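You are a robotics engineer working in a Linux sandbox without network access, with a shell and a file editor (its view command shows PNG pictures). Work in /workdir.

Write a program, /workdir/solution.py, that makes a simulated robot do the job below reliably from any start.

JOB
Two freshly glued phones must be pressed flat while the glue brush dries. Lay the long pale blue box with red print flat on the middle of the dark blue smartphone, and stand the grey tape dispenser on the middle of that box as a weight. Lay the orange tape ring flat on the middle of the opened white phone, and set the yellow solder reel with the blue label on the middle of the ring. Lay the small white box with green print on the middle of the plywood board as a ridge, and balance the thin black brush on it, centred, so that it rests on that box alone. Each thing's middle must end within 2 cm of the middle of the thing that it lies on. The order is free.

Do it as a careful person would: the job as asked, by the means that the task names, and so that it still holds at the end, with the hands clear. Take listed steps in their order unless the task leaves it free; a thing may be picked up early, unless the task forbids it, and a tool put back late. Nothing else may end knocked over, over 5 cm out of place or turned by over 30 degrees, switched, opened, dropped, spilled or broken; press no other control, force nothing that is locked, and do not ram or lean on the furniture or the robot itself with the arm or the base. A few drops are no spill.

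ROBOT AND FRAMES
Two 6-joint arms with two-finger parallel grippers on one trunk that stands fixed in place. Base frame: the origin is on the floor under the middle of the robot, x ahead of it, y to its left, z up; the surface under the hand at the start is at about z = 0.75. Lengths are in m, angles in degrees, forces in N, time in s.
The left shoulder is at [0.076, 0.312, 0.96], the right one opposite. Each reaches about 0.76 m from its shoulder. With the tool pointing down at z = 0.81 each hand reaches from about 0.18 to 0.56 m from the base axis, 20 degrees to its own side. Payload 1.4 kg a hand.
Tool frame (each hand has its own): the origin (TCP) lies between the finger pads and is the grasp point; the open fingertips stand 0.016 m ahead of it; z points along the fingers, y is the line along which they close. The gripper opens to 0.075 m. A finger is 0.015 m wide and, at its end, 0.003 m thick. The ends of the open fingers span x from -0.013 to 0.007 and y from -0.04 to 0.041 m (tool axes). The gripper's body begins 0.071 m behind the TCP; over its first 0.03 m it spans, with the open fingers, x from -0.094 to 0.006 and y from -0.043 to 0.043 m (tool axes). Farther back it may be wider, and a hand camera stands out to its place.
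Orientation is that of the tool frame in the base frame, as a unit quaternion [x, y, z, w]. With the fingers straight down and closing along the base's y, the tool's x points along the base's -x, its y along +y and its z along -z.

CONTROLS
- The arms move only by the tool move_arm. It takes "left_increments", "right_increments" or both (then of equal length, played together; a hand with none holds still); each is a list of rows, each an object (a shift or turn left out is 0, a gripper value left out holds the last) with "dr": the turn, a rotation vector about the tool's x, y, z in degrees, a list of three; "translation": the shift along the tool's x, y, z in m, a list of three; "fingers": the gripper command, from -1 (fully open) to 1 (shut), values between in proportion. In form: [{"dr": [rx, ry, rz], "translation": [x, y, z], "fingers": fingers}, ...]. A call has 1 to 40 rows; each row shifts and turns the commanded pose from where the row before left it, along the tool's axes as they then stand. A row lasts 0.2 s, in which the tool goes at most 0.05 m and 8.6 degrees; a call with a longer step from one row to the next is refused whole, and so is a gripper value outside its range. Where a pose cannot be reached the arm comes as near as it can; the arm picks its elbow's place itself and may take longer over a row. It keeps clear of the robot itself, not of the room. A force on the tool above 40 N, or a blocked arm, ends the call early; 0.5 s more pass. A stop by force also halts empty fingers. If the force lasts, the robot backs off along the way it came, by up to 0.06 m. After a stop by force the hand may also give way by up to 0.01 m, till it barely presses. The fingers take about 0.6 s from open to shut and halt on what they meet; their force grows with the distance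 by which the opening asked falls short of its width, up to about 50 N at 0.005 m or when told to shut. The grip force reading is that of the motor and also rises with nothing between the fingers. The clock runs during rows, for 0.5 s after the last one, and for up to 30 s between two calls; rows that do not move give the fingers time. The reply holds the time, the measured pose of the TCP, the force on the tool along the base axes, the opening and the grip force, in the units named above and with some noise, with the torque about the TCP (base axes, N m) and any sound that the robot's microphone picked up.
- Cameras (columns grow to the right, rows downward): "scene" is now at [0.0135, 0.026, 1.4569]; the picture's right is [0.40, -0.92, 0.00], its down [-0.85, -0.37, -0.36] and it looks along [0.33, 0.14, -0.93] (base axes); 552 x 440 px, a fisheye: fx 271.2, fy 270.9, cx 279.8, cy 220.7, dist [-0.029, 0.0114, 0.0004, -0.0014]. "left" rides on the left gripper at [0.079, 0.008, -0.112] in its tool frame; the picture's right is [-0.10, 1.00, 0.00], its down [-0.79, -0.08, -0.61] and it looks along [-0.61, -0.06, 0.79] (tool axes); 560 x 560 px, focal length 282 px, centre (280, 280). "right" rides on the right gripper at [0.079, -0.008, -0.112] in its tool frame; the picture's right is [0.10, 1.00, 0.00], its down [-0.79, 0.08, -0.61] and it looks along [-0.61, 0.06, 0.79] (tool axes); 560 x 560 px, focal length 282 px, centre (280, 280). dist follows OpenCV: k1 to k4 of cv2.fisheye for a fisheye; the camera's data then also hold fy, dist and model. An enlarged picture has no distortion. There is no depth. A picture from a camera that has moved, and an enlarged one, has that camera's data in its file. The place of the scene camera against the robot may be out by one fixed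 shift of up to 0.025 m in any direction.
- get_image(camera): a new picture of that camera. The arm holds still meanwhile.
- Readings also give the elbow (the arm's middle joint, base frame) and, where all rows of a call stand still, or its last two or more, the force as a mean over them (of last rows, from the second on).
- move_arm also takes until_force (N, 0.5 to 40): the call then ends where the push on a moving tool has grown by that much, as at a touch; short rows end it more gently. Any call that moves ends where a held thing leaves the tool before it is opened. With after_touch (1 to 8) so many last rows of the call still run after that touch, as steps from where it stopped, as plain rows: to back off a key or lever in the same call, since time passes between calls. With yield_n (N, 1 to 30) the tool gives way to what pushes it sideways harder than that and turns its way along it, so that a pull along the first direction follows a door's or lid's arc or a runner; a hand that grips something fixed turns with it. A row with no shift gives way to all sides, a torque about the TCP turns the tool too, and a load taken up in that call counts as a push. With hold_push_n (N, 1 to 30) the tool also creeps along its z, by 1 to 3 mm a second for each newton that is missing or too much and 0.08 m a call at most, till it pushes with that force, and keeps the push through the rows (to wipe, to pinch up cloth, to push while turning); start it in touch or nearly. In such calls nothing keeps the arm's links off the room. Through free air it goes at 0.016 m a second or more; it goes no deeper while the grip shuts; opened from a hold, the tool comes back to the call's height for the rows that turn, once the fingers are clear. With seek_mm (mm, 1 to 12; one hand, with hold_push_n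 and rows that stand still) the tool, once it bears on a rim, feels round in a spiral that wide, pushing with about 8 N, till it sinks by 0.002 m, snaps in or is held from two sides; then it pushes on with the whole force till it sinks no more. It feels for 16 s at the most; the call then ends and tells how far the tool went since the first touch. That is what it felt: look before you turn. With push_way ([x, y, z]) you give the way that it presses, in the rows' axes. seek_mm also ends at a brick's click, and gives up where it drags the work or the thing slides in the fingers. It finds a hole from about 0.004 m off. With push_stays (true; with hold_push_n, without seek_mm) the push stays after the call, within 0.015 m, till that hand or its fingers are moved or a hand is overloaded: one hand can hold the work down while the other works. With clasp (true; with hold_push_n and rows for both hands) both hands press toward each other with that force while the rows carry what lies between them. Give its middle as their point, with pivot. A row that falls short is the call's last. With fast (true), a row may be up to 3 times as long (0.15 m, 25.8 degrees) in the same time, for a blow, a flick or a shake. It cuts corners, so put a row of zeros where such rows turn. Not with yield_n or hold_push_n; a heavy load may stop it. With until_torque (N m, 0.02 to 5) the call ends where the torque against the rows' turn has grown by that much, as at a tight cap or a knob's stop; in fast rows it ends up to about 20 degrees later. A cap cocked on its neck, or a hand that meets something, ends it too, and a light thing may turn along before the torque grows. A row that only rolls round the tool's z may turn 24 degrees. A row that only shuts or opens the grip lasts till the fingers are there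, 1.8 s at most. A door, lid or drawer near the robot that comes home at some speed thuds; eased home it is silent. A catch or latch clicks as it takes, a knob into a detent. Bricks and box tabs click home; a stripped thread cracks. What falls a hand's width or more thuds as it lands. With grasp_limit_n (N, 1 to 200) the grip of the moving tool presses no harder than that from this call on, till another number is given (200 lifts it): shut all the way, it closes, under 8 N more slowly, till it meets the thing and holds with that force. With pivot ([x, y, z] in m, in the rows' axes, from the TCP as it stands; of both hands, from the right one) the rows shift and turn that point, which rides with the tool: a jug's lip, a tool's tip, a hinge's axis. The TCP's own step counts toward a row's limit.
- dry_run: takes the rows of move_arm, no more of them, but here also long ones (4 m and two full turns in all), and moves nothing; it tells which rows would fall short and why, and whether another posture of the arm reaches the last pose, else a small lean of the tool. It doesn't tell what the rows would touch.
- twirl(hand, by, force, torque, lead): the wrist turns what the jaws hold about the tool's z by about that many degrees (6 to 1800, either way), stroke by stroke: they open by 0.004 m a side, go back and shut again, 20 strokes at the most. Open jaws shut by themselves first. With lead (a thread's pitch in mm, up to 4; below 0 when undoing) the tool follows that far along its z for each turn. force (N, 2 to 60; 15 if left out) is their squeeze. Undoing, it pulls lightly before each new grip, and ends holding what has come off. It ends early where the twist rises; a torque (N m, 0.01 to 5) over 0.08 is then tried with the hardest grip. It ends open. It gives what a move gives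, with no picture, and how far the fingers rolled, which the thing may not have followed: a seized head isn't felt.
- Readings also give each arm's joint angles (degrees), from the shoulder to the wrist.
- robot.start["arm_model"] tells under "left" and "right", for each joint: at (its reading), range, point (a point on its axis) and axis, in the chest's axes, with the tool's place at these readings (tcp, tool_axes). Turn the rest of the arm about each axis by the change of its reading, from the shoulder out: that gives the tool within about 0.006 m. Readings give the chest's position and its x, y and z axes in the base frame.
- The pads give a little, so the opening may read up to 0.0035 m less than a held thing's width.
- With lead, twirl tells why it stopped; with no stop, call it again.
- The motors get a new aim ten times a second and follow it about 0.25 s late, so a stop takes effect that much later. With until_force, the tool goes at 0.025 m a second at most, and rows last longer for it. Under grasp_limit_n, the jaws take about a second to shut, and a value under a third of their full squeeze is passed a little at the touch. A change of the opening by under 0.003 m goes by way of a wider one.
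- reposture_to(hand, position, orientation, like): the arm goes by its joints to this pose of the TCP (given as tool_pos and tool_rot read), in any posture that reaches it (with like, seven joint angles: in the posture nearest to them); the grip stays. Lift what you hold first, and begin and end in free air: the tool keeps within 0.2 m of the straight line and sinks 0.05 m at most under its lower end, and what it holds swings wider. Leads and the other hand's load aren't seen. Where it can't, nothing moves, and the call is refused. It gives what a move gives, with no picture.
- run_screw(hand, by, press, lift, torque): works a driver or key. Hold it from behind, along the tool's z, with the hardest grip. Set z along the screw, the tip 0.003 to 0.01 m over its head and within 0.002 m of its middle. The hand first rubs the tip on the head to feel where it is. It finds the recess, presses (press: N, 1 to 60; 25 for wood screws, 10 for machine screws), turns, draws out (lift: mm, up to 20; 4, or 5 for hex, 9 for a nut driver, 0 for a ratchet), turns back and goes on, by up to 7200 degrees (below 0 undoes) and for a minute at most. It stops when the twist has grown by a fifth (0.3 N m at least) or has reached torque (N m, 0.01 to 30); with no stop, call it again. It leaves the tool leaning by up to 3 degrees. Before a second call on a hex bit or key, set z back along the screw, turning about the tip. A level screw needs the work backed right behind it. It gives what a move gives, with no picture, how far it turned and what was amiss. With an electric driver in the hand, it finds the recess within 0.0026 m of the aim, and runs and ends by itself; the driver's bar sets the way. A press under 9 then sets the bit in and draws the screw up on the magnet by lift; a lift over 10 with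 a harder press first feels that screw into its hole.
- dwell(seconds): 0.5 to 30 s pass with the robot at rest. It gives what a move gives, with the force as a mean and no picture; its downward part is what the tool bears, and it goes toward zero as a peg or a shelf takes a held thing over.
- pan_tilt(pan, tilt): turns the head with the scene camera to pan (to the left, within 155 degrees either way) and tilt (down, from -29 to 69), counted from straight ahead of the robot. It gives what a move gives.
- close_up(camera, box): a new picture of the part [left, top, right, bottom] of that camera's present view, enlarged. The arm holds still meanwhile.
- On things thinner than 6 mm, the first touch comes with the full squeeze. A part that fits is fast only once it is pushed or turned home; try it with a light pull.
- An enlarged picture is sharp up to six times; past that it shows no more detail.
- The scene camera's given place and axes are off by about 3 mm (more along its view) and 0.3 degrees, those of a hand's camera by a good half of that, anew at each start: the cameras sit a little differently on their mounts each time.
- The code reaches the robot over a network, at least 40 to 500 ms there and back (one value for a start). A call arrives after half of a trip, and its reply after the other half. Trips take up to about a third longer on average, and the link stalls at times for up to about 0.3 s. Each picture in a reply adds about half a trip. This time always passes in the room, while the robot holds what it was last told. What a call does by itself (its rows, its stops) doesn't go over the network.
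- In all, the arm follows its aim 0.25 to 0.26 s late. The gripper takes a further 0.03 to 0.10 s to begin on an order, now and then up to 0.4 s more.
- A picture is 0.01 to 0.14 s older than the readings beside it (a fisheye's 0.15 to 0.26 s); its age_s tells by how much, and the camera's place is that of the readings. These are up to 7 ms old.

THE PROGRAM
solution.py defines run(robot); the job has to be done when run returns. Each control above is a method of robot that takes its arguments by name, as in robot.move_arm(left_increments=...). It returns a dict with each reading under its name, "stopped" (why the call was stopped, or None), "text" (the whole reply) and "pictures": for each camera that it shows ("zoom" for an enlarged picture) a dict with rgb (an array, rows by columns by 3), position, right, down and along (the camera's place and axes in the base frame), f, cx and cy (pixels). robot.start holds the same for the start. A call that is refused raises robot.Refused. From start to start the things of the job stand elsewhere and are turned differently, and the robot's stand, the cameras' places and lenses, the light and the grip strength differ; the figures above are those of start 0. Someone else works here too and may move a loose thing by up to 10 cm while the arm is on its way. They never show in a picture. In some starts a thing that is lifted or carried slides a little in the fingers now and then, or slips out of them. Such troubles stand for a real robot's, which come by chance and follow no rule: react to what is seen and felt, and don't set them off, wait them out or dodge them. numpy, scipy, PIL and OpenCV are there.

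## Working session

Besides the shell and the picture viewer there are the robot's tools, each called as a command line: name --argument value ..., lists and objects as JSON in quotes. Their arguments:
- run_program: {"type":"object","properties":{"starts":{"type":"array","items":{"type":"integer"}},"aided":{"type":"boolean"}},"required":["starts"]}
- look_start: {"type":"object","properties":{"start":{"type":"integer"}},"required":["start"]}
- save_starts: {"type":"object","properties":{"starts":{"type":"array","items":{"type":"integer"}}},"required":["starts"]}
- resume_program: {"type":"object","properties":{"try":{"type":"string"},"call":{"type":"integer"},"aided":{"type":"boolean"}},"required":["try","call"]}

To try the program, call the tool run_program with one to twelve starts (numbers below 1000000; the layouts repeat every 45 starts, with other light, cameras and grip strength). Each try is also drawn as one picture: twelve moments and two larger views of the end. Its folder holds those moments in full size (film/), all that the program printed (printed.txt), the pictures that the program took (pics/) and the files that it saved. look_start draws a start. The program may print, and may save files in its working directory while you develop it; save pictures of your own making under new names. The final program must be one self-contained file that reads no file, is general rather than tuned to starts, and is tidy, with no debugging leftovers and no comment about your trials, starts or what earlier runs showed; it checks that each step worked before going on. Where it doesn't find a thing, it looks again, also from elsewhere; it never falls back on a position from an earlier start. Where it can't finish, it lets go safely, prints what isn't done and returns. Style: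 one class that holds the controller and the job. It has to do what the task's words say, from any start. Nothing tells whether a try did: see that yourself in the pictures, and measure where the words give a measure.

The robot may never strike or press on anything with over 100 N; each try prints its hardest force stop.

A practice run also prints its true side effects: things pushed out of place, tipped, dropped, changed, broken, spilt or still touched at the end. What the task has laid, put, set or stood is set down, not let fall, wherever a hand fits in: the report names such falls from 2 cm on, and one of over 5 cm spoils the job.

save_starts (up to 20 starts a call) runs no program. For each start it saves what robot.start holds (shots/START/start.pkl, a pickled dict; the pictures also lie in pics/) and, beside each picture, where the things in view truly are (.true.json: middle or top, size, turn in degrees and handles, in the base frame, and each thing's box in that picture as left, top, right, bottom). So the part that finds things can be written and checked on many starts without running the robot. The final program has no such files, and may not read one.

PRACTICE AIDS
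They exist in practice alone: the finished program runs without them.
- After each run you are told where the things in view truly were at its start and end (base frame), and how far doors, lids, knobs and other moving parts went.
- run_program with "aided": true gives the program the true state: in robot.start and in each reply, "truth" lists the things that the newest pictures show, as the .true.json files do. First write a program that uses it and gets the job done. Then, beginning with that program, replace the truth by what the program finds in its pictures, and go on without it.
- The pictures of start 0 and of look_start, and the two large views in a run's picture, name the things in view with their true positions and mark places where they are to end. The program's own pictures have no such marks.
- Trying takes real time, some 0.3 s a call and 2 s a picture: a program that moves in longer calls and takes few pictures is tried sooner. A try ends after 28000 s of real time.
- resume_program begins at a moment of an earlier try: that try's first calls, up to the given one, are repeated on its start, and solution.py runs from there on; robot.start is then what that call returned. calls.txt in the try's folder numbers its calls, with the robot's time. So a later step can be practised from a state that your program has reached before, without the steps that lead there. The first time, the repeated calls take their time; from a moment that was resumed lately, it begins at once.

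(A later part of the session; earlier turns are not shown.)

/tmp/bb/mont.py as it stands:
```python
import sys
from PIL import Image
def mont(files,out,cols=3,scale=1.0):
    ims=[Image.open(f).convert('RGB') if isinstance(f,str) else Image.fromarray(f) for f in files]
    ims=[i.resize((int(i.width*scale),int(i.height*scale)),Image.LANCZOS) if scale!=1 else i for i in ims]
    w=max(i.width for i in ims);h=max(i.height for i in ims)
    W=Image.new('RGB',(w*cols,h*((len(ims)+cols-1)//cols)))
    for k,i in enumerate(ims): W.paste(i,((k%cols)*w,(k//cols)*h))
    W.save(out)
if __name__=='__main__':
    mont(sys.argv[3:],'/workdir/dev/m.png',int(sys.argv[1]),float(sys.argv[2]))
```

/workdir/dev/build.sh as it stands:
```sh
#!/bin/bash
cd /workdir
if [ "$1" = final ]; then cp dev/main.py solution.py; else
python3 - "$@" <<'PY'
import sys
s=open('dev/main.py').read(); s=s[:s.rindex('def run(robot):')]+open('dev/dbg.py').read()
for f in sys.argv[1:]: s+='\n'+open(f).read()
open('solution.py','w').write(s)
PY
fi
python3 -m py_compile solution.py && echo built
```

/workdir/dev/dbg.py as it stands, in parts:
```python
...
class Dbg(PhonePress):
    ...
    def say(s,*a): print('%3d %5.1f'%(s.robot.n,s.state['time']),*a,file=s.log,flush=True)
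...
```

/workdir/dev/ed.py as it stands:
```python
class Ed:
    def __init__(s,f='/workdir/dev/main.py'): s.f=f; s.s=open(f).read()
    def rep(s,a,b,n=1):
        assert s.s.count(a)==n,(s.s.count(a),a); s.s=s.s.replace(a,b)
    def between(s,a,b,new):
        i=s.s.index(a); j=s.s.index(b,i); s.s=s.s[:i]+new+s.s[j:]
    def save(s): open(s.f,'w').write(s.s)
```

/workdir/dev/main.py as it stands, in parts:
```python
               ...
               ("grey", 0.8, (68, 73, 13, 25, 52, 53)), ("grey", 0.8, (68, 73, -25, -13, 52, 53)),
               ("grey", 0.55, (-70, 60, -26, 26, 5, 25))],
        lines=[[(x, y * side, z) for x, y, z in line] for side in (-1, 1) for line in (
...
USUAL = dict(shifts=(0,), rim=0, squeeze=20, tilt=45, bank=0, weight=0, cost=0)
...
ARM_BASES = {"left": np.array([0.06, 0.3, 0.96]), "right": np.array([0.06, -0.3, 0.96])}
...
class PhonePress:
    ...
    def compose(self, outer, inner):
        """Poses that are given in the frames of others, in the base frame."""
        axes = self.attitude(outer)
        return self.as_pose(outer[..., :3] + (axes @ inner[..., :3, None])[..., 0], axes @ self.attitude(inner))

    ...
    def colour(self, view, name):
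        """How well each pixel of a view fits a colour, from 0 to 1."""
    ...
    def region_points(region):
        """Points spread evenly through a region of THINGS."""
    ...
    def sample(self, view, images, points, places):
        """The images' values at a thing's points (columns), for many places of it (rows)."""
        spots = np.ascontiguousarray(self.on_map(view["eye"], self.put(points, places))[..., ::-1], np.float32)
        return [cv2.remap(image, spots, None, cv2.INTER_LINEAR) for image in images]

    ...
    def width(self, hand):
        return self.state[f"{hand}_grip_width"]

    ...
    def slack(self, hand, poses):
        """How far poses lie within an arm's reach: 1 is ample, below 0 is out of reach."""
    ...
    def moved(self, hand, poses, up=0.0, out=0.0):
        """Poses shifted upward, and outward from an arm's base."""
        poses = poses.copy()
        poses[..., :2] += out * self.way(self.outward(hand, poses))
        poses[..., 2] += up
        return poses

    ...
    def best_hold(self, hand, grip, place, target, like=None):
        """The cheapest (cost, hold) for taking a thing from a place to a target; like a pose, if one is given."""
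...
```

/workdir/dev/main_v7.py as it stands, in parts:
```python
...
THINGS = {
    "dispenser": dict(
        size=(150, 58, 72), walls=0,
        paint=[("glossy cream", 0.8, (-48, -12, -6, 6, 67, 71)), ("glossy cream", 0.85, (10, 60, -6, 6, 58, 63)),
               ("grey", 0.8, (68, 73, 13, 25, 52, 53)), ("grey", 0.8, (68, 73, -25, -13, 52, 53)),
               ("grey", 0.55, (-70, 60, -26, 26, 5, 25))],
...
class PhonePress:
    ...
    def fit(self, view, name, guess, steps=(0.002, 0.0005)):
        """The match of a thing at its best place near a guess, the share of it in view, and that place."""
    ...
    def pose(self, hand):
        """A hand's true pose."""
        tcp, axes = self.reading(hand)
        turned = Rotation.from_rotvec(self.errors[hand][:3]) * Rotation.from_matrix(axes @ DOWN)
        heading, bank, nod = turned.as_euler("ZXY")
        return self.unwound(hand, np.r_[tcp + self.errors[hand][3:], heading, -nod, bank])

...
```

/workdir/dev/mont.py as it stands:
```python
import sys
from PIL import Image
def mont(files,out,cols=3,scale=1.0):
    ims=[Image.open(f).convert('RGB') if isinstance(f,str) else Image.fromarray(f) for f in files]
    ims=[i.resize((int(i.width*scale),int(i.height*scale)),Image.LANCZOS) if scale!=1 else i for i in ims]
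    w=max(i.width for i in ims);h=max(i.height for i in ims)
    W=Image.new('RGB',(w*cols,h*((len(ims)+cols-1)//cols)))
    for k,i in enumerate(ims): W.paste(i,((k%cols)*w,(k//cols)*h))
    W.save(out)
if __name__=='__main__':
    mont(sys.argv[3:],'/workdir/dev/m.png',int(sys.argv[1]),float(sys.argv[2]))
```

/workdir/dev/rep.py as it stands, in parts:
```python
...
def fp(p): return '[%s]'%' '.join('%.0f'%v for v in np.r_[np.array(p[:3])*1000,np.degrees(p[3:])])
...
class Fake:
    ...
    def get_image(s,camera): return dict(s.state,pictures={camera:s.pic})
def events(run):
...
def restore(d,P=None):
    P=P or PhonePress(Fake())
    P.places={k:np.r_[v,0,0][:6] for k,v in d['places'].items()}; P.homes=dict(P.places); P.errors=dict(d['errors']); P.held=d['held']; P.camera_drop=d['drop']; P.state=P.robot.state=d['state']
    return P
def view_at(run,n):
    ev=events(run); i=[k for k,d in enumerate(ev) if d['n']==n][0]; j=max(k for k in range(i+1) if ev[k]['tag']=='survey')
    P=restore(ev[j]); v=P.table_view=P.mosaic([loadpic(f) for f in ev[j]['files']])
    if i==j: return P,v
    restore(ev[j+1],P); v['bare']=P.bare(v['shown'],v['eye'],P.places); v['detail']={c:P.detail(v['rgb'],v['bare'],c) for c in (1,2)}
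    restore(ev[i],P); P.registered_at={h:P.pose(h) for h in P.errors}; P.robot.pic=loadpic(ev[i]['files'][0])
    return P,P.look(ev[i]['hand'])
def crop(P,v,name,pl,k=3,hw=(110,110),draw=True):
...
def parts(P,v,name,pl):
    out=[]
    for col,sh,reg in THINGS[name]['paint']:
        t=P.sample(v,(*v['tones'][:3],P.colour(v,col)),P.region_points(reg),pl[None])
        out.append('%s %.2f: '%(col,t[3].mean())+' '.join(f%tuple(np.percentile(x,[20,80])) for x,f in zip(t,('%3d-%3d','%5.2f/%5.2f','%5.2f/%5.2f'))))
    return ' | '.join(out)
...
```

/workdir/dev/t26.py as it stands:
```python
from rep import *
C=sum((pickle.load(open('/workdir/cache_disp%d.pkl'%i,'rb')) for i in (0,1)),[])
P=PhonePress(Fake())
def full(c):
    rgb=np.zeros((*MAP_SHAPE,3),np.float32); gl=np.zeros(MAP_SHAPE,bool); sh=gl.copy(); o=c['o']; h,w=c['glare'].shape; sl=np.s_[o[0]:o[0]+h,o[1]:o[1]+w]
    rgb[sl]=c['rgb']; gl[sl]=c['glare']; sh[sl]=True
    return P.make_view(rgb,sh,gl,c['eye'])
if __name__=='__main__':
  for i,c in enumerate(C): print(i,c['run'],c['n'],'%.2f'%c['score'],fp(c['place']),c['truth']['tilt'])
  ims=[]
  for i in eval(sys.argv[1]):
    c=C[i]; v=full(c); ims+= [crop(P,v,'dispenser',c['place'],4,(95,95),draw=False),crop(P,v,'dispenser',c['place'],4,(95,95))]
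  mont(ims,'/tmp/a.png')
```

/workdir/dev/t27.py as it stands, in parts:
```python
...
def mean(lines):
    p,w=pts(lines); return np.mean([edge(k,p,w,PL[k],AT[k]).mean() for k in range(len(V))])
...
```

```bash
cd /workdir/dev; export OMP_NUM_THREADS=1; cat > t31.py <<'EOF'
from rep import *
import main_v7
old,new=main_v7.THINGS['dispenser']['lines'],THINGS['dispenser']['lines']
runs=[os.path.basename(r) for p in sys.argv[2].split(',') for r in sorted(glob.glob('/workdir/runs/'+p))]
for run in runs[int(sys.argv[1])::2]:
    ev=events(run); log=open('/workdir/runs/'+run+'/dbg.txt').read().splitlines(); out=[]
    for d in ev:
        if d['tag']!='look' or not any(l.split()[0]==str(d['n']) and ' track dispenser' in l for l in log): continue
        P,v=view_at(run,d['n']); o=[]
        for L in (old,new):
            THINGS['dispenser']['lines']=L; o.append(P.fit(v,'dispenser',P.places['dispenser'],(0.0005,))[0])
        out.append('%d t%.0f %.2f>%.2f'%(d['n'],np.degrees(P.pose(d['hand'])[4]),*o))
        if o[1]<1.3: print('      ',parts(P,v,'dispenser',P.places['dispenser'])); mont([crop(P,v,'dispenser',P.places['dispenser'],2,(200,200),2)],'/tmp/d_%s_%d.png'%(run,d['n']),1)
        if len(out)==2: break
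    print(run,' | '.join(out),flush=True)
EOF
(timeout 500 python3 t31.py 0 '020*,022*,025*,030*' > /tmp/o0.txt 2>&1 &) ; timeout 500 python3 t31.py 1 '020*,022*,025*,030*' > /tmp/o1.txt 2>&1; sleep 8; cat /tmp/o0.txt /tmp/o1.txt | cut -c1-300
```

```text
       glossy cream 0.98: 241-263  0.03/ 0.04  0.08/ 0.10 | glossy cream 0.90: 193-207  0.03/ 0.04  0.07/ 0.11 | grey 0.83: 170-207  0.00/ 0.04 -0.01/-0.00 | grey 0.58: 177-196  0.00/ 0.04 -0.00/ 0.11 | grey 0.43: 115-245  0.01/ 0.03  0.00/ 0.09
       glossy cream 0.98: 243-264  0.03/ 0.03  0.08/ 0.11 | glossy cream 0.86: 180-206  0.02/ 0.03  0.07/ 0.11 | grey 0.76: 154-189  0.00/ 0.07 -0.01/-0.00 | grey 0.51: 171-224  0.00/ 0.03 -0.00/ 0.08 | grey 0.41: 119-248  0.01/ 0.03  0.00/ 0.10
020_start151 274 t14 1.26>1.24 | 279 t14 1.25>1.22
020_start155 195 t20 1.60>1.54 | 197 t20 1.65>1.57
       glossy cream 0.96: 199-265 -0.00/ 0.02  0.06/ 0.12 | glossy cream 0.97: 206-259 -0.00/ 0.01  0.04/ 0.07 | grey 0.77: 183-237 -0.01/-0.01 -0.00/ 0.00 | grey 0.93: 178-203 -0.01/-0.01 -0.00/ 0.00 | grey 0.24:   3-202  0.00/ 0.02  0.00/ 0.11
020_start160 315 t45 1.25>1.27
       glossy cream 0.93: 201-245 -0.03/ 0.01  0.03/ 0.11 | glossy cream 0.83: 238-246 -0.03/-0.02  0.03/ 0.05 | grey 0.85: 161-220 -0.02/-0.01 -0.01/ 0.00 | grey 0.80: 200-234 -0.02/-0.01 -0.01/ 0.00 | grey 0.26:  66-212 -0.01/ 0.01  0.00/ 0.11
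020_start173 282 t39 1.18>1.29
022_start216 200 t29 1.50>1.46 | 203 t30 1.47>1.40
022_start228 205 t28 1.48>1.46 | 207 t30 1.42>1.38
022_start234 229 t34 1.52>1.44 | 234 t34 1.42>1.40
022_start236 192 t12 1.58>1.62 | 197 t15 1.57>1.58
022_start240 196 t14 1.56>1.53 | 199 t15 1.57>1.52
025_start276 224 t21 1.60>1.57 | 227 t20 1.57>1.53
025_start300 224 t23 1.64>1.64 | 228 t25 1.61>1.60
025_start304 218 t18 1.56>1.52 | 223 t19 1.55>1.48
030_start18 178 t37 1.42>1.39 | 182 t35 1.42>1.38
030_start32 183 t25 1.54>1.54 | 186 t25 1.58>1.56
       glossy cream 0.00: 105-148  0.01/ 0.01 -0.01/-0.00 | glossy cream 0.35: 120-142  0.06/ 0.13  0.04/ 0.06 | grey 0.00:  66-111  0.09/ 0.16  0.03/ 0.05 | grey 0.17: 143-168  0.05/ 0.06  0.04/ 0.05 | grey 0.44:  86-152  0.01/ 0.22 -0.01/ 0.01
030_start6 254 t21 0.30>0.23 | 266 t20 1.50>1.51
020_start152 200 t26 1.53>1.47 | 203 t25 1.51>1.50
       glossy cream 0.99: 186-188  0.04/ 0.04  0.10/ 0.11 | glossy cream 0.35:  84-160  0.06/ 0.13  0.03/ 0.07 | grey 0.61:  99-128  0.01/ 0.05  0.00/ 0.05 | grey 0.08: 139-157  0.05/ 0.06  0.06/ 0.07 | grey 0.35:  94-189  0.01/ 0.04  0.00/ 0.11
       glossy cream 1.00: 182-218  0.03/ 0.05  0.07/ 0.11 | glossy cream 0.62: 124-240  0.01/ 0.08  0.01/ 0.04 | grey 0.00: 147-160  0.05/ 0.06  0.05/ 0.06 | grey 0.00:  52- 97  0.11/ 0.23 -0.03/ 0.02 | grey 0.37:  79-209  0.02/ 0.05  0.00/ 0.11
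020_start158 184 t25 0.58>0.67 | 188 t25 0.75>0.68
       glossy cream 1.00: 187-228  0.01/ 0.04  0.06/ 0.10 | glossy cream 0.85: 166-189  0.03/ 0.04  0.07/ 0.11 | grey 0.82: 151-175  0.01/ 0.05 -0.00/ 0.00 | grey 0.48: 163-189  0.01/ 0.04  0.00/ 0.10 | grey 0.40:  86-219  0.02/ 0.04  0.01/ 0.09
       glossy cream 0.99: 187-227  0.01/ 0.04  0.06/ 0.11 | glossy cream 0.84: 165-201  0.02/ 0.04  0.04/ 0.11 | grey 0.84: 143-167  0.01/ 0.04  0.00/ 0.00 | grey 0.70: 159-240  0.00/ 0.01  0.00/ 0.03 | grey 0.40:  94-204  0.02/ 0.04  0.01/ 0.10
020_start163 187 t19 1.21>1.15 | 190 t20 1.18>1.17
020_start180 231 t34 1.35>1.41 | 233 t35 1.31>1.38
022_start227 210 t33 1.37>1.33 | 213 t30 1.38>1.40
022_start230 207 t33 1.43>1.39 | 210 t30 1.56>1.59
022_start235 195 t31 1.43>1.38 | 197 t30 1.45>1.39
022_start239 201 t15 1.47>1.49 | 206 t15 1.44>1.46
       glossy cream 0.94: 172-254  0.01/ 0.04  0.03/ 0.11 | glossy cream 0.94: 217-233  0.01/ 0.02  0.03/ 0.05 | grey 1.00: 162-216  0.01/ 0.01 -0.01/-0.00 | grey 1.00: 161-192  0.00/ 0.01 -0.00/-0.00 | grey 0.27:  60-177  0.01/ 0.04  0.00/ 0.11
022_start243 193 t36 1.41>1.39 | 196 t35 1.35>1.30
025_start283 196 t29 1.59>1.58 | 200 t30 1.45>1.43
025_start302 195 t30 1.43>1.47 | 197 t30 1.41>1.44
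025_start305 222 t15 1.50>1.52 | 227 t15 1.51>1.48
030_start29 211 t30 1.54>1.52 | 216 t30 1.51>1.51
       glossy cream 1.00: 208-236 -0.03/-0.01  0.02/ 0.10 | glossy cream 1.00: 232-239 -0.03/-0.03  0.01/ 0.03 | grey 1.00: 171-189 -0.01/-0.01  0.00/ 0.00 | grey 0.99: 182-213 -0.02/-0.01 -0.00/ 0.00 | grey 0.28:  60-212 -0.02/ 0.01  0.01/ 0.10
       glossy cream 1.00: 209-242 -0.03/ 0.00  0.01/ 0.10 | glossy cream 0.98: 235-243 -0.03/-0.03  0.01/ 0.05 | grey 1.00: 170-192 -0.01/-0.01  0.00/ 0.00 | grey 1.00: 176-207 -0.02/-0.01 -0.00/ 0.00 | grey 0.22:  55-214 -0.01/ 0.01  0.01/ 0.10
030_start40 270 t40 1.24>1.22 | 274 t40 1.19>1.18
030_start7 186 t27 1.62>1.54 | 190 t30 1.55>1.44
```

```bash
cd /workdir/dev; python3 -c "
from mont import mont
mont(['/tmp/d_030_start40_274.png','/tmp/d_020_start163_187.png','/tmp/d_020_start173_282.png'],'/tmp/a.png',3,0.8)"
```

```text
(no output)
```

View /tmp/a.png

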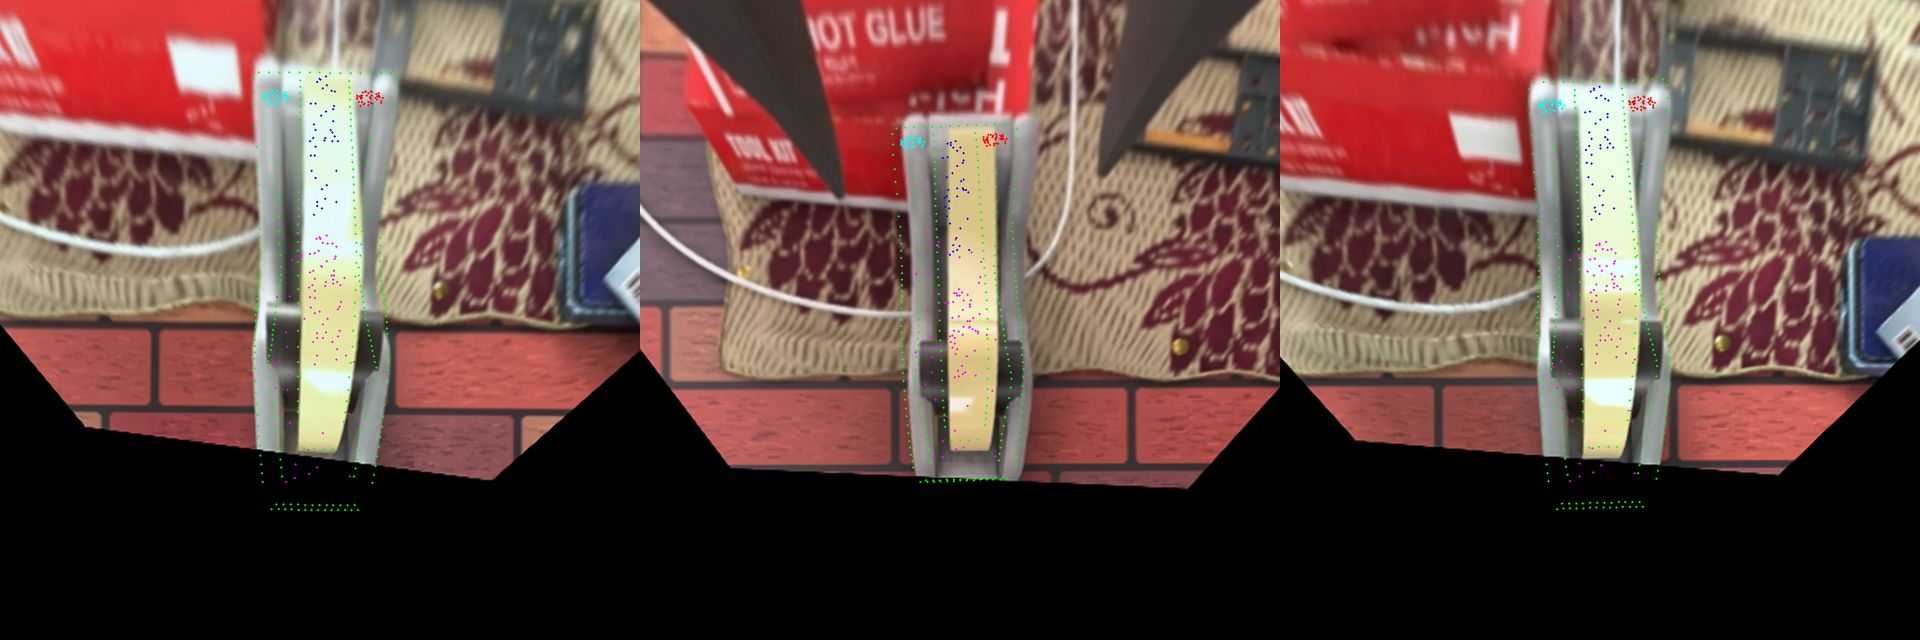

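```bash
cd /workdir/dev; export OMP_NUM_THREADS=1; cat > t32.py <<'EOF'
from t26 import *
regs=[(-70,60,-26,26,5,25),(-65,55,22,27,24,34),(-65,55,-27,-22,24,34),(0,55,22,27,28,35),(0,55,-27,-22,28,35),(-68,-30,22,27,30,42),(-68,-30,-27,-22,30,42)]
def sh(P,v,pl):
    o=[]
    for r in regs:
        f,s=P.sample(v,(P.colour(v,'grey'),v['shown'].astype(np.float32)),P.region_points(r),pl[None]); o.append((f*s).sum()/(s.sum()+1e-6))
    return o
R=[]
for c in C:
    if c['score']<1.3: continue
    v=full(c); R.append(sh(P,v,P.fit(v,'dispenser',c['place'])[2]))
R=np.array(R); print('head',R.min(0),np.percentile(R,20,axis=0),R.mean(0))
R=[]
for run,n in [('030_start40',274),('020_start163',187),('020_start173',282),('020_start160',315),('022_start243',196),('022_start216',200),('025_start300',224),('020_start151',279),('030_start6',296),('030_start6',333)]:
    Q,v=view_at(run,n); print(run,np.array(sh(Q,v,Q.places['dispenser'])))
EOF
python3 t32.py; cat t14.py
```

```text
head [0.48 0.   0.74 0.   0.96 0.07 0.54] [0.62 0.03 0.95 0.   1.   0.14 0.98] [0.67 0.15 0.97 0.07 1.   0.45 0.97]
030_start40 [0.26 0.97 0.91 0.95 0.95 0.99 0.99]
020_start163 [0.4  0.81 0.88 0.55 0.94 0.94 0.92]
020_start173 [0.3  0.95 0.92 0.93 0.97 1.   0.99]
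020_start160 [0.3  0.98 0.29 0.97 0.2  0.99 0.93]
022_start243 [0.3  0.99 0.92 1.   1.   1.   1.  ]
022_start216 [0.41 1.   0.94 1.   1.   1.   0.98]
025_start300 [0.73 1.   0.98 0.99 1.   1.   1.  ]
020_start151 [0.41 0.73 0.83 0.51 0.88 0.78 0.96]
030_start6 [0.71 1.   0.15 1.   0.   1.   0.54]
030_start6 [0.38 1.   0.94 1.   1.   1.   1.  ]
# head views of aided runs: global search margins
from rep import *
names=sys.argv[2:]; R={n:[] for n in names}
for run in sorted(glob.glob('/workdir/runs/02[025]_*'))[int(sys.argv[1])::2]:
    run=os.path.basename(run); d=[d for d in events(run) if d['tag']=='survey'][1]
    P=restore(d); v=P.mosaic([loadpic(f) for f in d['files']])
    for name in names:
        old=P.places.pop(name)
        fits=sorted([P.fit(v,name,g) for g in P.guesses(v,name,None)],key=lambda f:-f[0]*(f[1]>.35)); b=fits[0]
        o=[f[0]-.5*max(.9-f[1],0) for f in fits if np.linalg.norm((f[2]-b[2])[:2])>(0.07 if name=='brush' else .03) and f[1]>.35] or [0]
        P.places[name]=old; R[name].append('%.2f/%.2f%s'%(b[0],max(o),'!' if np.abs(b[2]-old)[:3].max()>.005 else ''))
for n in names: print(n,*R[n])
```

```bash
cd /workdir/dev; export OMP_NUM_THREADS=1; python3 t14.py 0 dispenser > /tmp/o0.txt & python3 t14.py 1 dispenser; wait; cat /tmp/o0.txt; sed -i 's/("grey", 0.55, (-70, 60, -26, 26, 5, 25))/("grey", 0.4, (-70, 60, -26, 26, 5, 25))/' main.py;  python3 t14.py 0 dispenser > /tmp/o0.txt & python3 t14.py 1 dispenser; wait; cat /tmp/o0.txt
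```

```text
dispenser 1.70/0.96 1.65/1.09 1.63/1.02 1.66/0.95 1.66/1.02 1.71/1.01 1.66/1.16 1.65/1.02 1.61/0.98 1.63/1.04 1.64/1.05 1.68/1.01
dispenser 1.62/1.03 1.66/1.04 1.65/1.04 1.64/1.12 1.65/0.99 1.70/1.09 1.63/1.15 1.65/1.03 1.66/1.10! 1.68/1.05 1.63/1.14 1.68/1.07
dispenser 1.70/1.05 1.65/1.13 1.63/1.02 1.66/1.07 1.66/1.09 1.71/1.02 1.66/1.16 1.63/1.02 1.61/1.09 1.63/1.03 1.64/1.10 1.68/1.02
dispenser 1.61/1.04 1.66/1.21 1.65/1.08 1.64/1.13 1.65/0.99 1.70/1.22 1.63/1.15 1.65/1.06 1.66/1.10! 1.68/1.07 1.63/1.15 1.68/1.08
```

```bash
cd /workdir/dev; export OMP_NUM_THREADS=1; sed -i 's/("grey", 0.4, (-70, 60, -26, 26, 5, 25))/("grey", 0.45, (-70, 60, -26, 26, 5, 25))/' main.py; cat > /tmp/q.py <<'EOF'
import sys; sys.path.insert(0,'/workdir/dev')
from rep import *
ev=events('030_start6'); d=[x for x in ev if x['n']==366 and x['tag']=='survey'][0]
P=restore(d); n='blue box'; print(fp(P.places[n]),fp(P.places['smartphone']),d['truth'][n],P.errors)
for bank in (0,10,14,18,22):
    g=dict(USUAL,name=n,width=52,opening=70,tips=(2,),shifts=(0,-20,20),bank=bank,cost=2)
    for h in ARM_BASES:
        holds,c=P.holds(g); poses=P.compose(P.places[n],holds)
        c,hold=P.best_hold(h,g,P.places[n],'smartphone'); print(bank,h,'%.1f'%c,fp(P.compose(P.places[n],hold)),'slack %.1f'%np.minimum(P.slack(h,poses),P.slack(h,P.moved(h,poses,.05))).max())
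EOF
python3 /tmp/q.py
```

```text
[545 62 758 90 -0 20] [503 74 750 90 0 0] {'name': 'blue cable box', 'centre': [0.556, 0.056, 0.769], 'size': [0.12, 0.05, 0.024], 'yaw': 89.0, 'tilt': 19, 'foot_top_z': [0.75, 0.789]} {'left': array([-0.04,  0.04,  0.02, -0.01,  0.  , -0.  ]), 'right': array([-0.02,  0.08, -0.04, -0.01, -0.  , -0.01])}
0 left inf [550 72 774 90 -30 20] slack -1.6
0 right inf [550 72 774 90 -30 20] slack -2.4
10 left inf [551 72 780 90 -30 10] slack -0.1
10 right inf [551 72 780 90 -30 10] slack -0.9
14 left 5.4 [551 71 785 -90 45 -6] slack 0.6
14 right inf [551 72 783 90 -30 6] slack -0.2
18 left 4.2 [551 71 786 -90 45 -4] slack 1.2
18 right 8.1 [550 31 784 -90 -30 -4] slack 0.2
22 left 3.6 [551 71 787 -90 45 -2] slack 1.8
22 right 5.1 [551 52 790 90 45 -2] slack 0.8
```

```bash
cd /workdir/dev; python3 - <<'EOF'
from ed import Ed
e=Ed()
e.rep("""shifts=(0, -20, 20, -42, 42), cost=1),
""","""shifts=(0, -20, 20, -42, 42), cost=1),
    dict(USUAL, name="blue box", width=52, opening=70, tips=(1,), shifts=(0, -20, 20), bank=18, cost=2),
""")
e.rep("""# A ring too far for the usual grip is pinched by its wall; one farther still is first hooked nearer.
""","""# A ring too far for the usual grip is pinched by its wall; one farther still is first hooked nearer.
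# The narrow grips fit into gaps, and the banked ones reach what lies crosswise and far.
""")
e.save()
EOF
cat > x_bank2.py <<'EOF'
class X(Dbg):
    def holds(s,grip):
        h,c=super().holds(grip)
        if grip['name']=='blue box' and s.tries['blue box']<3: c=c+np.where(np.abs(h[:,5])<np.radians(15),50,0)
        return h,c
    def pick(s,hand,grip,hold):
        super().pick(hand,grip,hold)
        o=s.robot.r.get_image(camera='scene'); t=[t for t in o['truth'] if t['name']=='blue cable box']
        s.say('   HELD',t and (t[0]['centre'],t[0]['yaw'],t[0]['tilt']),fp(s.compose(s.places['blue box'],np.r_[0,0,.012,0,0,0])),s.width(hand))
def run(robot):
    x=X(robot); x.tries.update({'ring':10,'reel':10,'white box':10,'brush':10,'dispenser':10}); x.run()
EOF
./build.sh dev/x_bank2.py
```

```text
built
```

run_program --starts '[7,15,29]' --aided true

```text
start 7: the program ran to its end; ended at 84 s after 46 calls; force stops 0; side effects: none; picture: runs/031_start7/film.png
truly, at the start (base frame, m): blue cable box middle [0.344, 0.158, 0.762], turned 90.0 degrees; blue smartphone middle [0.56, 0.117, 0.754], turned 180.0 degrees; tape dispenser middle [0.472, 0.245, 0.786], turned -180.0 degrees; heat tape roll middle [0.673, 0.097, 0.756], turned 94.0 degrees; opened white phone middle [0.58, -0.1, 0.753], turned 90.0 degrees; solder reel middle [0.63, -0.231, 0.763], turned 90.0 degrees; small white cable box middle [0.48, -0.179, 0.765], turned 90.0 degrees; plywood work board middle [0.327, -0.07, 0.754], turned -88.0 degrees; black board brush middle [0.521, -0.319, 0.758], turned 180.0 degrees; phone battery middle [0.58, -0.128, 0.754], turned 91.0 degrees; dark phone mid-frame middle [0.69, 0.245, 0.753], turned 82.0 degrees;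 steel tweezers middle [0.317, -0.44, 0.754], turned 90.0 degrees; tweezers leg middle [0.323, -0.45, 0.754], turned to -0.0 degrees (shut 0.0, open 5.0); pale phone mid-frame middle [0.42, -0.45, 0.753], turned 90.0 degrees; red glue box middle [0.675, 0.46, 0.81], turned 95.0 degrees
truly, at the end (base frame, m): blue cable box middle [0.558, 0.118, 0.771], turned 90.0 degrees; blue smartphone middle [0.56, 0.117, 0.754], turned 180.0 degrees; tape dispenser middle [0.472, 0.245, 0.786], turned -180.0 degrees; heat tape roll middle [0.673, 0.097, 0.756], turned 94.0 degrees; opened white phone middle [0.58, -0.1, 0.753], turned 90.0 degrees; solder reel middle [0.63, -0.231, 0.763], turned 90.0 degrees; small white cable box middle [0.48, -0.179, 0.765], turned 90.0 degrees; plywood work board middle [0.327, -0.07, 0.754], turned -88.0 degrees; black board brush middle [0.521, -0.319, 0.758], turned 180.0 degrees; steel tweezers middle [0.317, -0.44, 0.754], turned 90.0 degrees; tweezers leg middle [0.323, -0.45, 0.754], turned to -0.0 degrees (shut 0.0, open 5.0); red screwdriver middle [0.4, 0.511, 0.756], turned 90.0 degrees; pale phone mid-frame middle [0.42, -0.45, 0.753], turned 90.0 degrees; white adaptor box middle [0.565, -0.55, 0.78], turned 86.0 degrees
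truly, parts that move: tweezers leg turns from 0 (shut) to 5 (open) degrees: -0 at the start, -0 to -0 on the way, -0 at the end; phone power key slides from 0 (shut) to 1 (open) mm: -0 at the start, -0 to -0 on the way, -0 at the end; phone quieter key slides from 0 (shut) to 1 (open) mm: -0 at the start, -0 to -0 on the way, -0 at the end; phone louder key slides from 0 (shut) to 1 (open) mm: -0 at the start, -0 to -0 on the way, -0 at the end
Not done: the ring is not on the middle of the white phone; the reel is not on the middle of the ring; the white box is not on the middle of the board; the brush is not on the middle of the white box; the dispenser is not on the middle of the blue box.

start 15: the program ran to its end; ended at 77 s after 49 calls; force stops 0; side effects: none; picture: runs/031_start15/film.png
truly, at the start (base frame, m): blue cable box middle [0.345, 0.257, 0.762], turned 90.0 degrees; blue smartphone middle [0.51, 0.167, 0.754], turned 180.0 degrees; tape dispenser middle [0.465, 0.298, 0.786], turned -180.0 degrees; heat tape roll middle [0.607, 0.146, 0.756], turned -75.0 degrees; opened white phone middle [0.53, -0.05, 0.753], turned 90.0 degrees; solder reel middle [0.58, -0.181, 0.763], turned 90.0 degrees; small white cable box middle [0.298, -0.12, 0.765], turned 90.0 degrees; plywood work board middle [0.4, 0.05, 0.754], turned 90.0 degrees; black board brush middle [0.295, -0.208, 0.758], turned 180.0 degrees; phone battery middle [0.53, -0.078, 0.754], turned 91.0 degrees; tweezers leg middle [0.273, -0.4, 0.754], turned to -0.0 degrees (shut 0.0, open 5.0); steel tweezers middle [0.267, -0.39, 0.754], turned 90.0 degrees; pale phone mid-frame middle [0.37, -0.4, 0.753], turned 90.0 degrees; red screwdriver middle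 [0.35, 0.561, 0.756], turned 90.0 degrees; dark phone mid-frame middle [0.64, 0.295, 0.753], turned 82.0 degrees; steel parts dish middle [0.692, -0.212, 0.757], turned 90.0 degrees
truly, at the end (base frame, m): blue cable box middle [0.512, 0.169, 0.771], turned 91.0 degrees; blue smartphone middle [0.51, 0.168, 0.754], turned 180.0 degrees; tape dispenser middle [0.465, 0.298, 0.786], turned -180.0 degrees; heat tape roll middle [0.607, 0.146, 0.756], turned -75.0 degrees; opened white phone middle [0.53, -0.05, 0.753], turned 90.0 degrees; solder reel middle [0.58, -0.181, 0.763], turned 90.0 degrees; small white cable box middle [0.298, -0.12, 0.765], turned 90.0 degrees; plywood work board middle [0.4, 0.05, 0.754], turned 90.0 degrees; black board brush middle [0.295, -0.208, 0.758], turned 180.0 degrees; steel tweezers middle [0.267, -0.39, 0.754], turned 90.0 degrees; tweezers leg middle [0.273, -0.4, 0.754], turned to -0.0 degrees (shut 0.0, open 5.0); red screwdriver middle [0.35, 0.561, 0.756], turned 90.0 degrees; pale phone mid-frame middle [0.37, -0.4, 0.753], turned 90.0 degrees; white adaptor box middle [0.515, -0.5, 0.78], turned 86.0 degrees; red glue box middle [0.625, 0.51, 0.81], turned 95.0 degrees
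truly, parts that move: tweezers leg turns from 0 (shut) to 5 (open) degrees: -0 at the start, -0 to -0 on the way, -0 at the end; phone power key slides from 0 (shut) to 1 (open) mm: -0 at the start, -0 to -0 on the way, -0 at the end
Not done: the ring is not on the middle of the white phone; the reel is not on the middle of the ring; the white box is not on the middle of the board; the brush is not on the middle of the white box; the dispenser is not on the middle of the blue box.

start 29: the program ran to its end; ended at 70 s after 45 calls; force stops 0; side effects: none; picture: runs/031_start29/film.png
truly, at the start (base frame, m): blue cable box middle [0.325, 0.221, 0.762], turned 90.0 degrees; blue smartphone middle [0.56, 0.117, 0.754], turned 180.0 degrees; tape dispenser middle [0.447, 0.41, 0.786], turned -180.0 degrees; heat tape roll middle [0.653, 0.074, 0.756], turned 95.0 degrees; opened white phone middle [0.58, -0.1, 0.753], turned 90.0 degrees; solder reel middle [0.63, -0.231, 0.763], turned 90.0 degrees; small white cable box middle [0.353, -0.119, 0.765], turned 90.0 degrees; plywood work board middle [0.45, 0.0, 0.754], turned 90.0 degrees; black board brush middle [0.356, -0.318, 0.758], turned 180.0 degrees; phone battery middle [0.58, -0.128, 0.754], turned 91.0 degrees; tweezers leg middle [0.323, -0.45, 0.754], turned to -0.0 degrees (shut 0.0, open 5.0); steel tweezers middle [0.317, -0.44, 0.754], turned 90.0 degrees; pale phone mid-frame middle [0.42, -0.45, 0.753], turned 90.0 degrees; red screwdriver middle [0.4, 0.511, 0.756], turned 90.0 degrees; iron stand middle [0.783, -0.103, 0.792], turned 90.0 degrees
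truly, at the end (base frame, m): blue cable box middle [0.556, 0.115, 0.771], turned 91.0 degrees; blue smartphone middle [0.56, 0.117, 0.754], turned 180.0 degrees; tape dispenser middle [0.447, 0.41, 0.786], turned -180.0 degrees; heat tape roll middle [0.653, 0.074, 0.756], turned 95.0 degrees; opened white phone middle [0.58, -0.1, 0.753], turned 90.0 degrees; solder reel middle [0.63, -0.231, 0.763], turned 90.0 degrees; small white cable box middle [0.353, -0.119, 0.765], turned 90.0 degrees; plywood work board middle [0.45, 0.0, 0.754], turned 90.0 degrees; black board brush middle [0.356, -0.318, 0.758], turned 180.0 degrees; steel tweezers middle [0.317, -0.44, 0.754], turned 90.0 degrees; tweezers leg middle [0.323, -0.45, 0.754], turned to -0.0 degrees (shut 0.0, open 5.0); red screwdriver middle [0.4, 0.511, 0.756], turned 90.0 degrees; pale phone mid-frame middle [0.42, -0.45, 0.753], turned 90.0 degrees; white adaptor box middle [0.565, -0.55, 0.78], turned 86.0 degrees
truly, parts that move: tweezers leg turns from 0 (shut) to 5 (open) degrees: -0 at the start, -0 to -0 on the way, -0 at the end
Not done: the ring is not on the middle of the white phone; the reel is not on the middle of the ring; the white box is not on the middle of the board; the brush is not on the middle of the white box; the dispenser is not on the middle of the blue box.
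```

```bash
cd /workdir; for s in 7 15 29; do echo "== $s"; sed -n '/ADVANCE blue/,$p' runs/031_start$s/dbg.txt | grep -E "fingers|HELD|TROUBLE|press|errs|ADVANCE" | sed -e 's/^\(.\{9\}\) *errs.*TRUE/\1      TRUE/' | cut -c1-170 | head -30; done; dev/build.sh
```

```text
== 7
 11   7.4 ADVANCE blue box [333 152 750 91 0 0]
 12  31.7     fingers 70 -> 69.9 0.1 [0 0 0 0 0 0]
 21  47.2     fingers 0 -> 51.9 16.7 [0 -0 -1 0 0 0]
 23  50.2    HELD ([0.341, 0.16, 0.78], 90.0, 1) [332 153 781 91 0 -16] 0.0519
 33  72.0     press [0 -1 -2 0 0 1] F [-0.3  1.   3.1]
 34  73.3     fingers 70 -> 70.1 0.0 [-1 0 -2 -0 -0 -0]
 45  81.5      TRUE {'blue box': 2}
== 15
 12   8.8 ADVANCE blue box [338 265 750 90 0 0]
 13  32.7     fingers 70 -> 70.0 0.0 [-0 -0 0 0 -0 0]
 22  47.8     fingers 0 -> 51.8 17.0 [-0 0 0 -0 -0 0]
 24  50.1    HELD ([0.344, 0.258, 0.781], 90.0, 0) [336 266 782 90 0 -15] 0.0519
 36  66.3     press [-0 -0 -1 -0 0 1] F [-3.3  0.4  2.5]
 37  67.6     fingers 70 -> 69.5 0.0 [-1 1 -2 -0 -0 -0]
 48  75.5      TRUE {'blue box': 2}
== 29
 12   8.4 ADVANCE blue box [337 218 750 91 0 0]
 13  31.3     fingers 70 -> 69.9 0.1 [0 1 0 -0 -0 0]
 22  46.1     fingers 0 -> 52.6 16.6 [-1 -0 -2 -0 -0 -0]
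 24  48.4    HELD ([0.324, 0.222, 0.782], 90.0, 1) [337 219 782 91 0 -16] 0.0526
 32  59.5     press [0 0 -1 0 1 1] F [ 3.5 -0.7  4.7]
 33  61.2     fingers 70 -> 70.3 0.1 [0 0 1 -0 -0 0]
 44  68.8      TRUE {'blue box': 4}
built
```

run_program --starts '[412]' --aided true

```text
start 412: the program ran to its end; ended at 291 s after 218 calls; force stops 0; side effects: none; picture: runs/032_start412/film.png
truly, at the start (base frame, m): blue cable box middle [0.344, 0.158, 0.762], turned 90.0 degrees; blue smartphone middle [0.56, 0.117, 0.754], turned 180.0 degrees; tape dispenser middle [0.472, 0.245, 0.786], turned -180.0 degrees; heat tape roll middle [0.673, 0.097, 0.756], turned 94.0 degrees; opened white phone middle [0.58, -0.1, 0.753], turned 90.0 degrees; solder reel middle [0.63, -0.231, 0.763], turned 90.0 degrees; small white cable box middle [0.48, -0.179, 0.765], turned 90.0 degrees; plywood work board middle [0.327, -0.07, 0.754], turned -88.0 degrees; black board brush middle [0.521, -0.319, 0.758], turned 180.0 degrees; phone battery middle [0.58, -0.128, 0.754], turned 91.0 degrees; steel tweezers middle [0.317, -0.44, 0.754], turned 90.0 degrees; tweezers leg middle [0.323, -0.45, 0.754], turned to -0.0 degrees (shut 0.0, open 5.0); red screwdriver middle [0.4, 0.511, 0.756], turned 90.0 degrees; pale phone mid-frame middle [0.42, -0.45, 0.753], turned 90.0 degrees
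truly, at the end (base frame, m): blue cable box middle [0.556, 0.116, 0.771], turned 91.0 degrees; blue smartphone middle [0.56, 0.117, 0.754], turned -180.0 degrees; tape dispenser middle [0.557, 0.116, 0.819], turned 91.0 degrees; heat tape roll middle [0.585, -0.102, 0.762], turned 94.0 degrees; opened white phone middle [0.58, -0.1, 0.753], turned 90.0 degrees; solder reel middle [0.594, -0.1, 0.781], turned 86.0 degrees; small white cable box middle [0.328, -0.067, 0.774], turned 62.0 degrees; plywood work board middle [0.327, -0.07, 0.754], turned -88.0 degrees; black board brush middle [0.324, -0.065, 0.797], turned -118.0 degrees; steel tweezers middle [0.317, -0.44, 0.754], turned 90.0 degrees; tweezers leg middle [0.323, -0.45, 0.754], turned to -0.0 degrees (shut 0.0, open 5.0); red screwdriver middle [0.4, 0.511, 0.756], turned 90.0 degrees; pale phone mid-frame middle [0.42, -0.45, 0.753], turned 90.0 degrees; white adaptor box middle [0.565, -0.55, 0.78], turned 86.0 degrees
truly, parts that move: tweezers leg turns from 0 (shut) to 5 (open) degrees: -0 at the start, -0 to -0 on the way, -0 at the end; far board screw turns from 0 (shut) to 360 (open) degrees: 0 at the start, 0 to 0 on the way, 0 at the end; near board screw turns from 0 (shut) to 360 (open) degrees: 0 at the start, 0 to 0 on the way, 0 at the end; phone power key slides from 0 (shut) to 1 (open) mm: -0 at the start, -0 to -0 on the way, -0 at the end; phone quieter key slides from 0 (shut) to 1 (open) mm: -0 at the start, -0 to -0 on the way, -0 at the end; phone louder key slides from 0 (shut) to 1 (open) mm: -0 at the start, -0 to -0 on the way, -0 at the end
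The job is done.
```

```bash
cd /workdir/dev; awk 'length>120{print FILENAME": "FNR": "length}' main.py; python3 -m pyflakes main.py 2>&1 | head; python3 - <<'EOF'
import re,ast
s=open('main.py').read(); t=ast.parse(s)
names=[n.name for n in ast.walk(t) if isinstance(n,ast.FunctionDef)]+[x.id for n in t.body if isinstance(n,ast.Assign) for tt in n.targets for x in ast.walk(tt) if isinstance(x,ast.Name)]
print([n for n in names if len(re.findall(r'\b'+n+r'\b',s))<2])
print([a for a in set(re.findall(r'self\.(\w+)',s)) if len(re.findall(r'\b'+a+r'\b',s))<2])
EOF
grep -n "open(\|pickle\|print" main.py; cp main.py main_v8.py; ./build.sh final
```

```text
python3.13: No module named pyflakes
['__init__']
[]
230:        """The closed outline of a thing's footprint, at a height of its own frame."""
252:    def footprint(self, name):
256:        """How far points lie, as a whole, from a thing's footprint; below 0 where they overlap it."""
258:        return ((np.atleast_2d(points) @ ways).min(0) - (self.footprint(name) @ ways).max(0)).max()
263:                and self.top(other) > self.top(name) and self.apart(name, self.footprint(other)) < 0.001]
1167:            print(f"Trouble: {trouble}.")
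1200:        print("Not done: " + "; ".join(undone) + "." if undone else "The job is done.")
built
```

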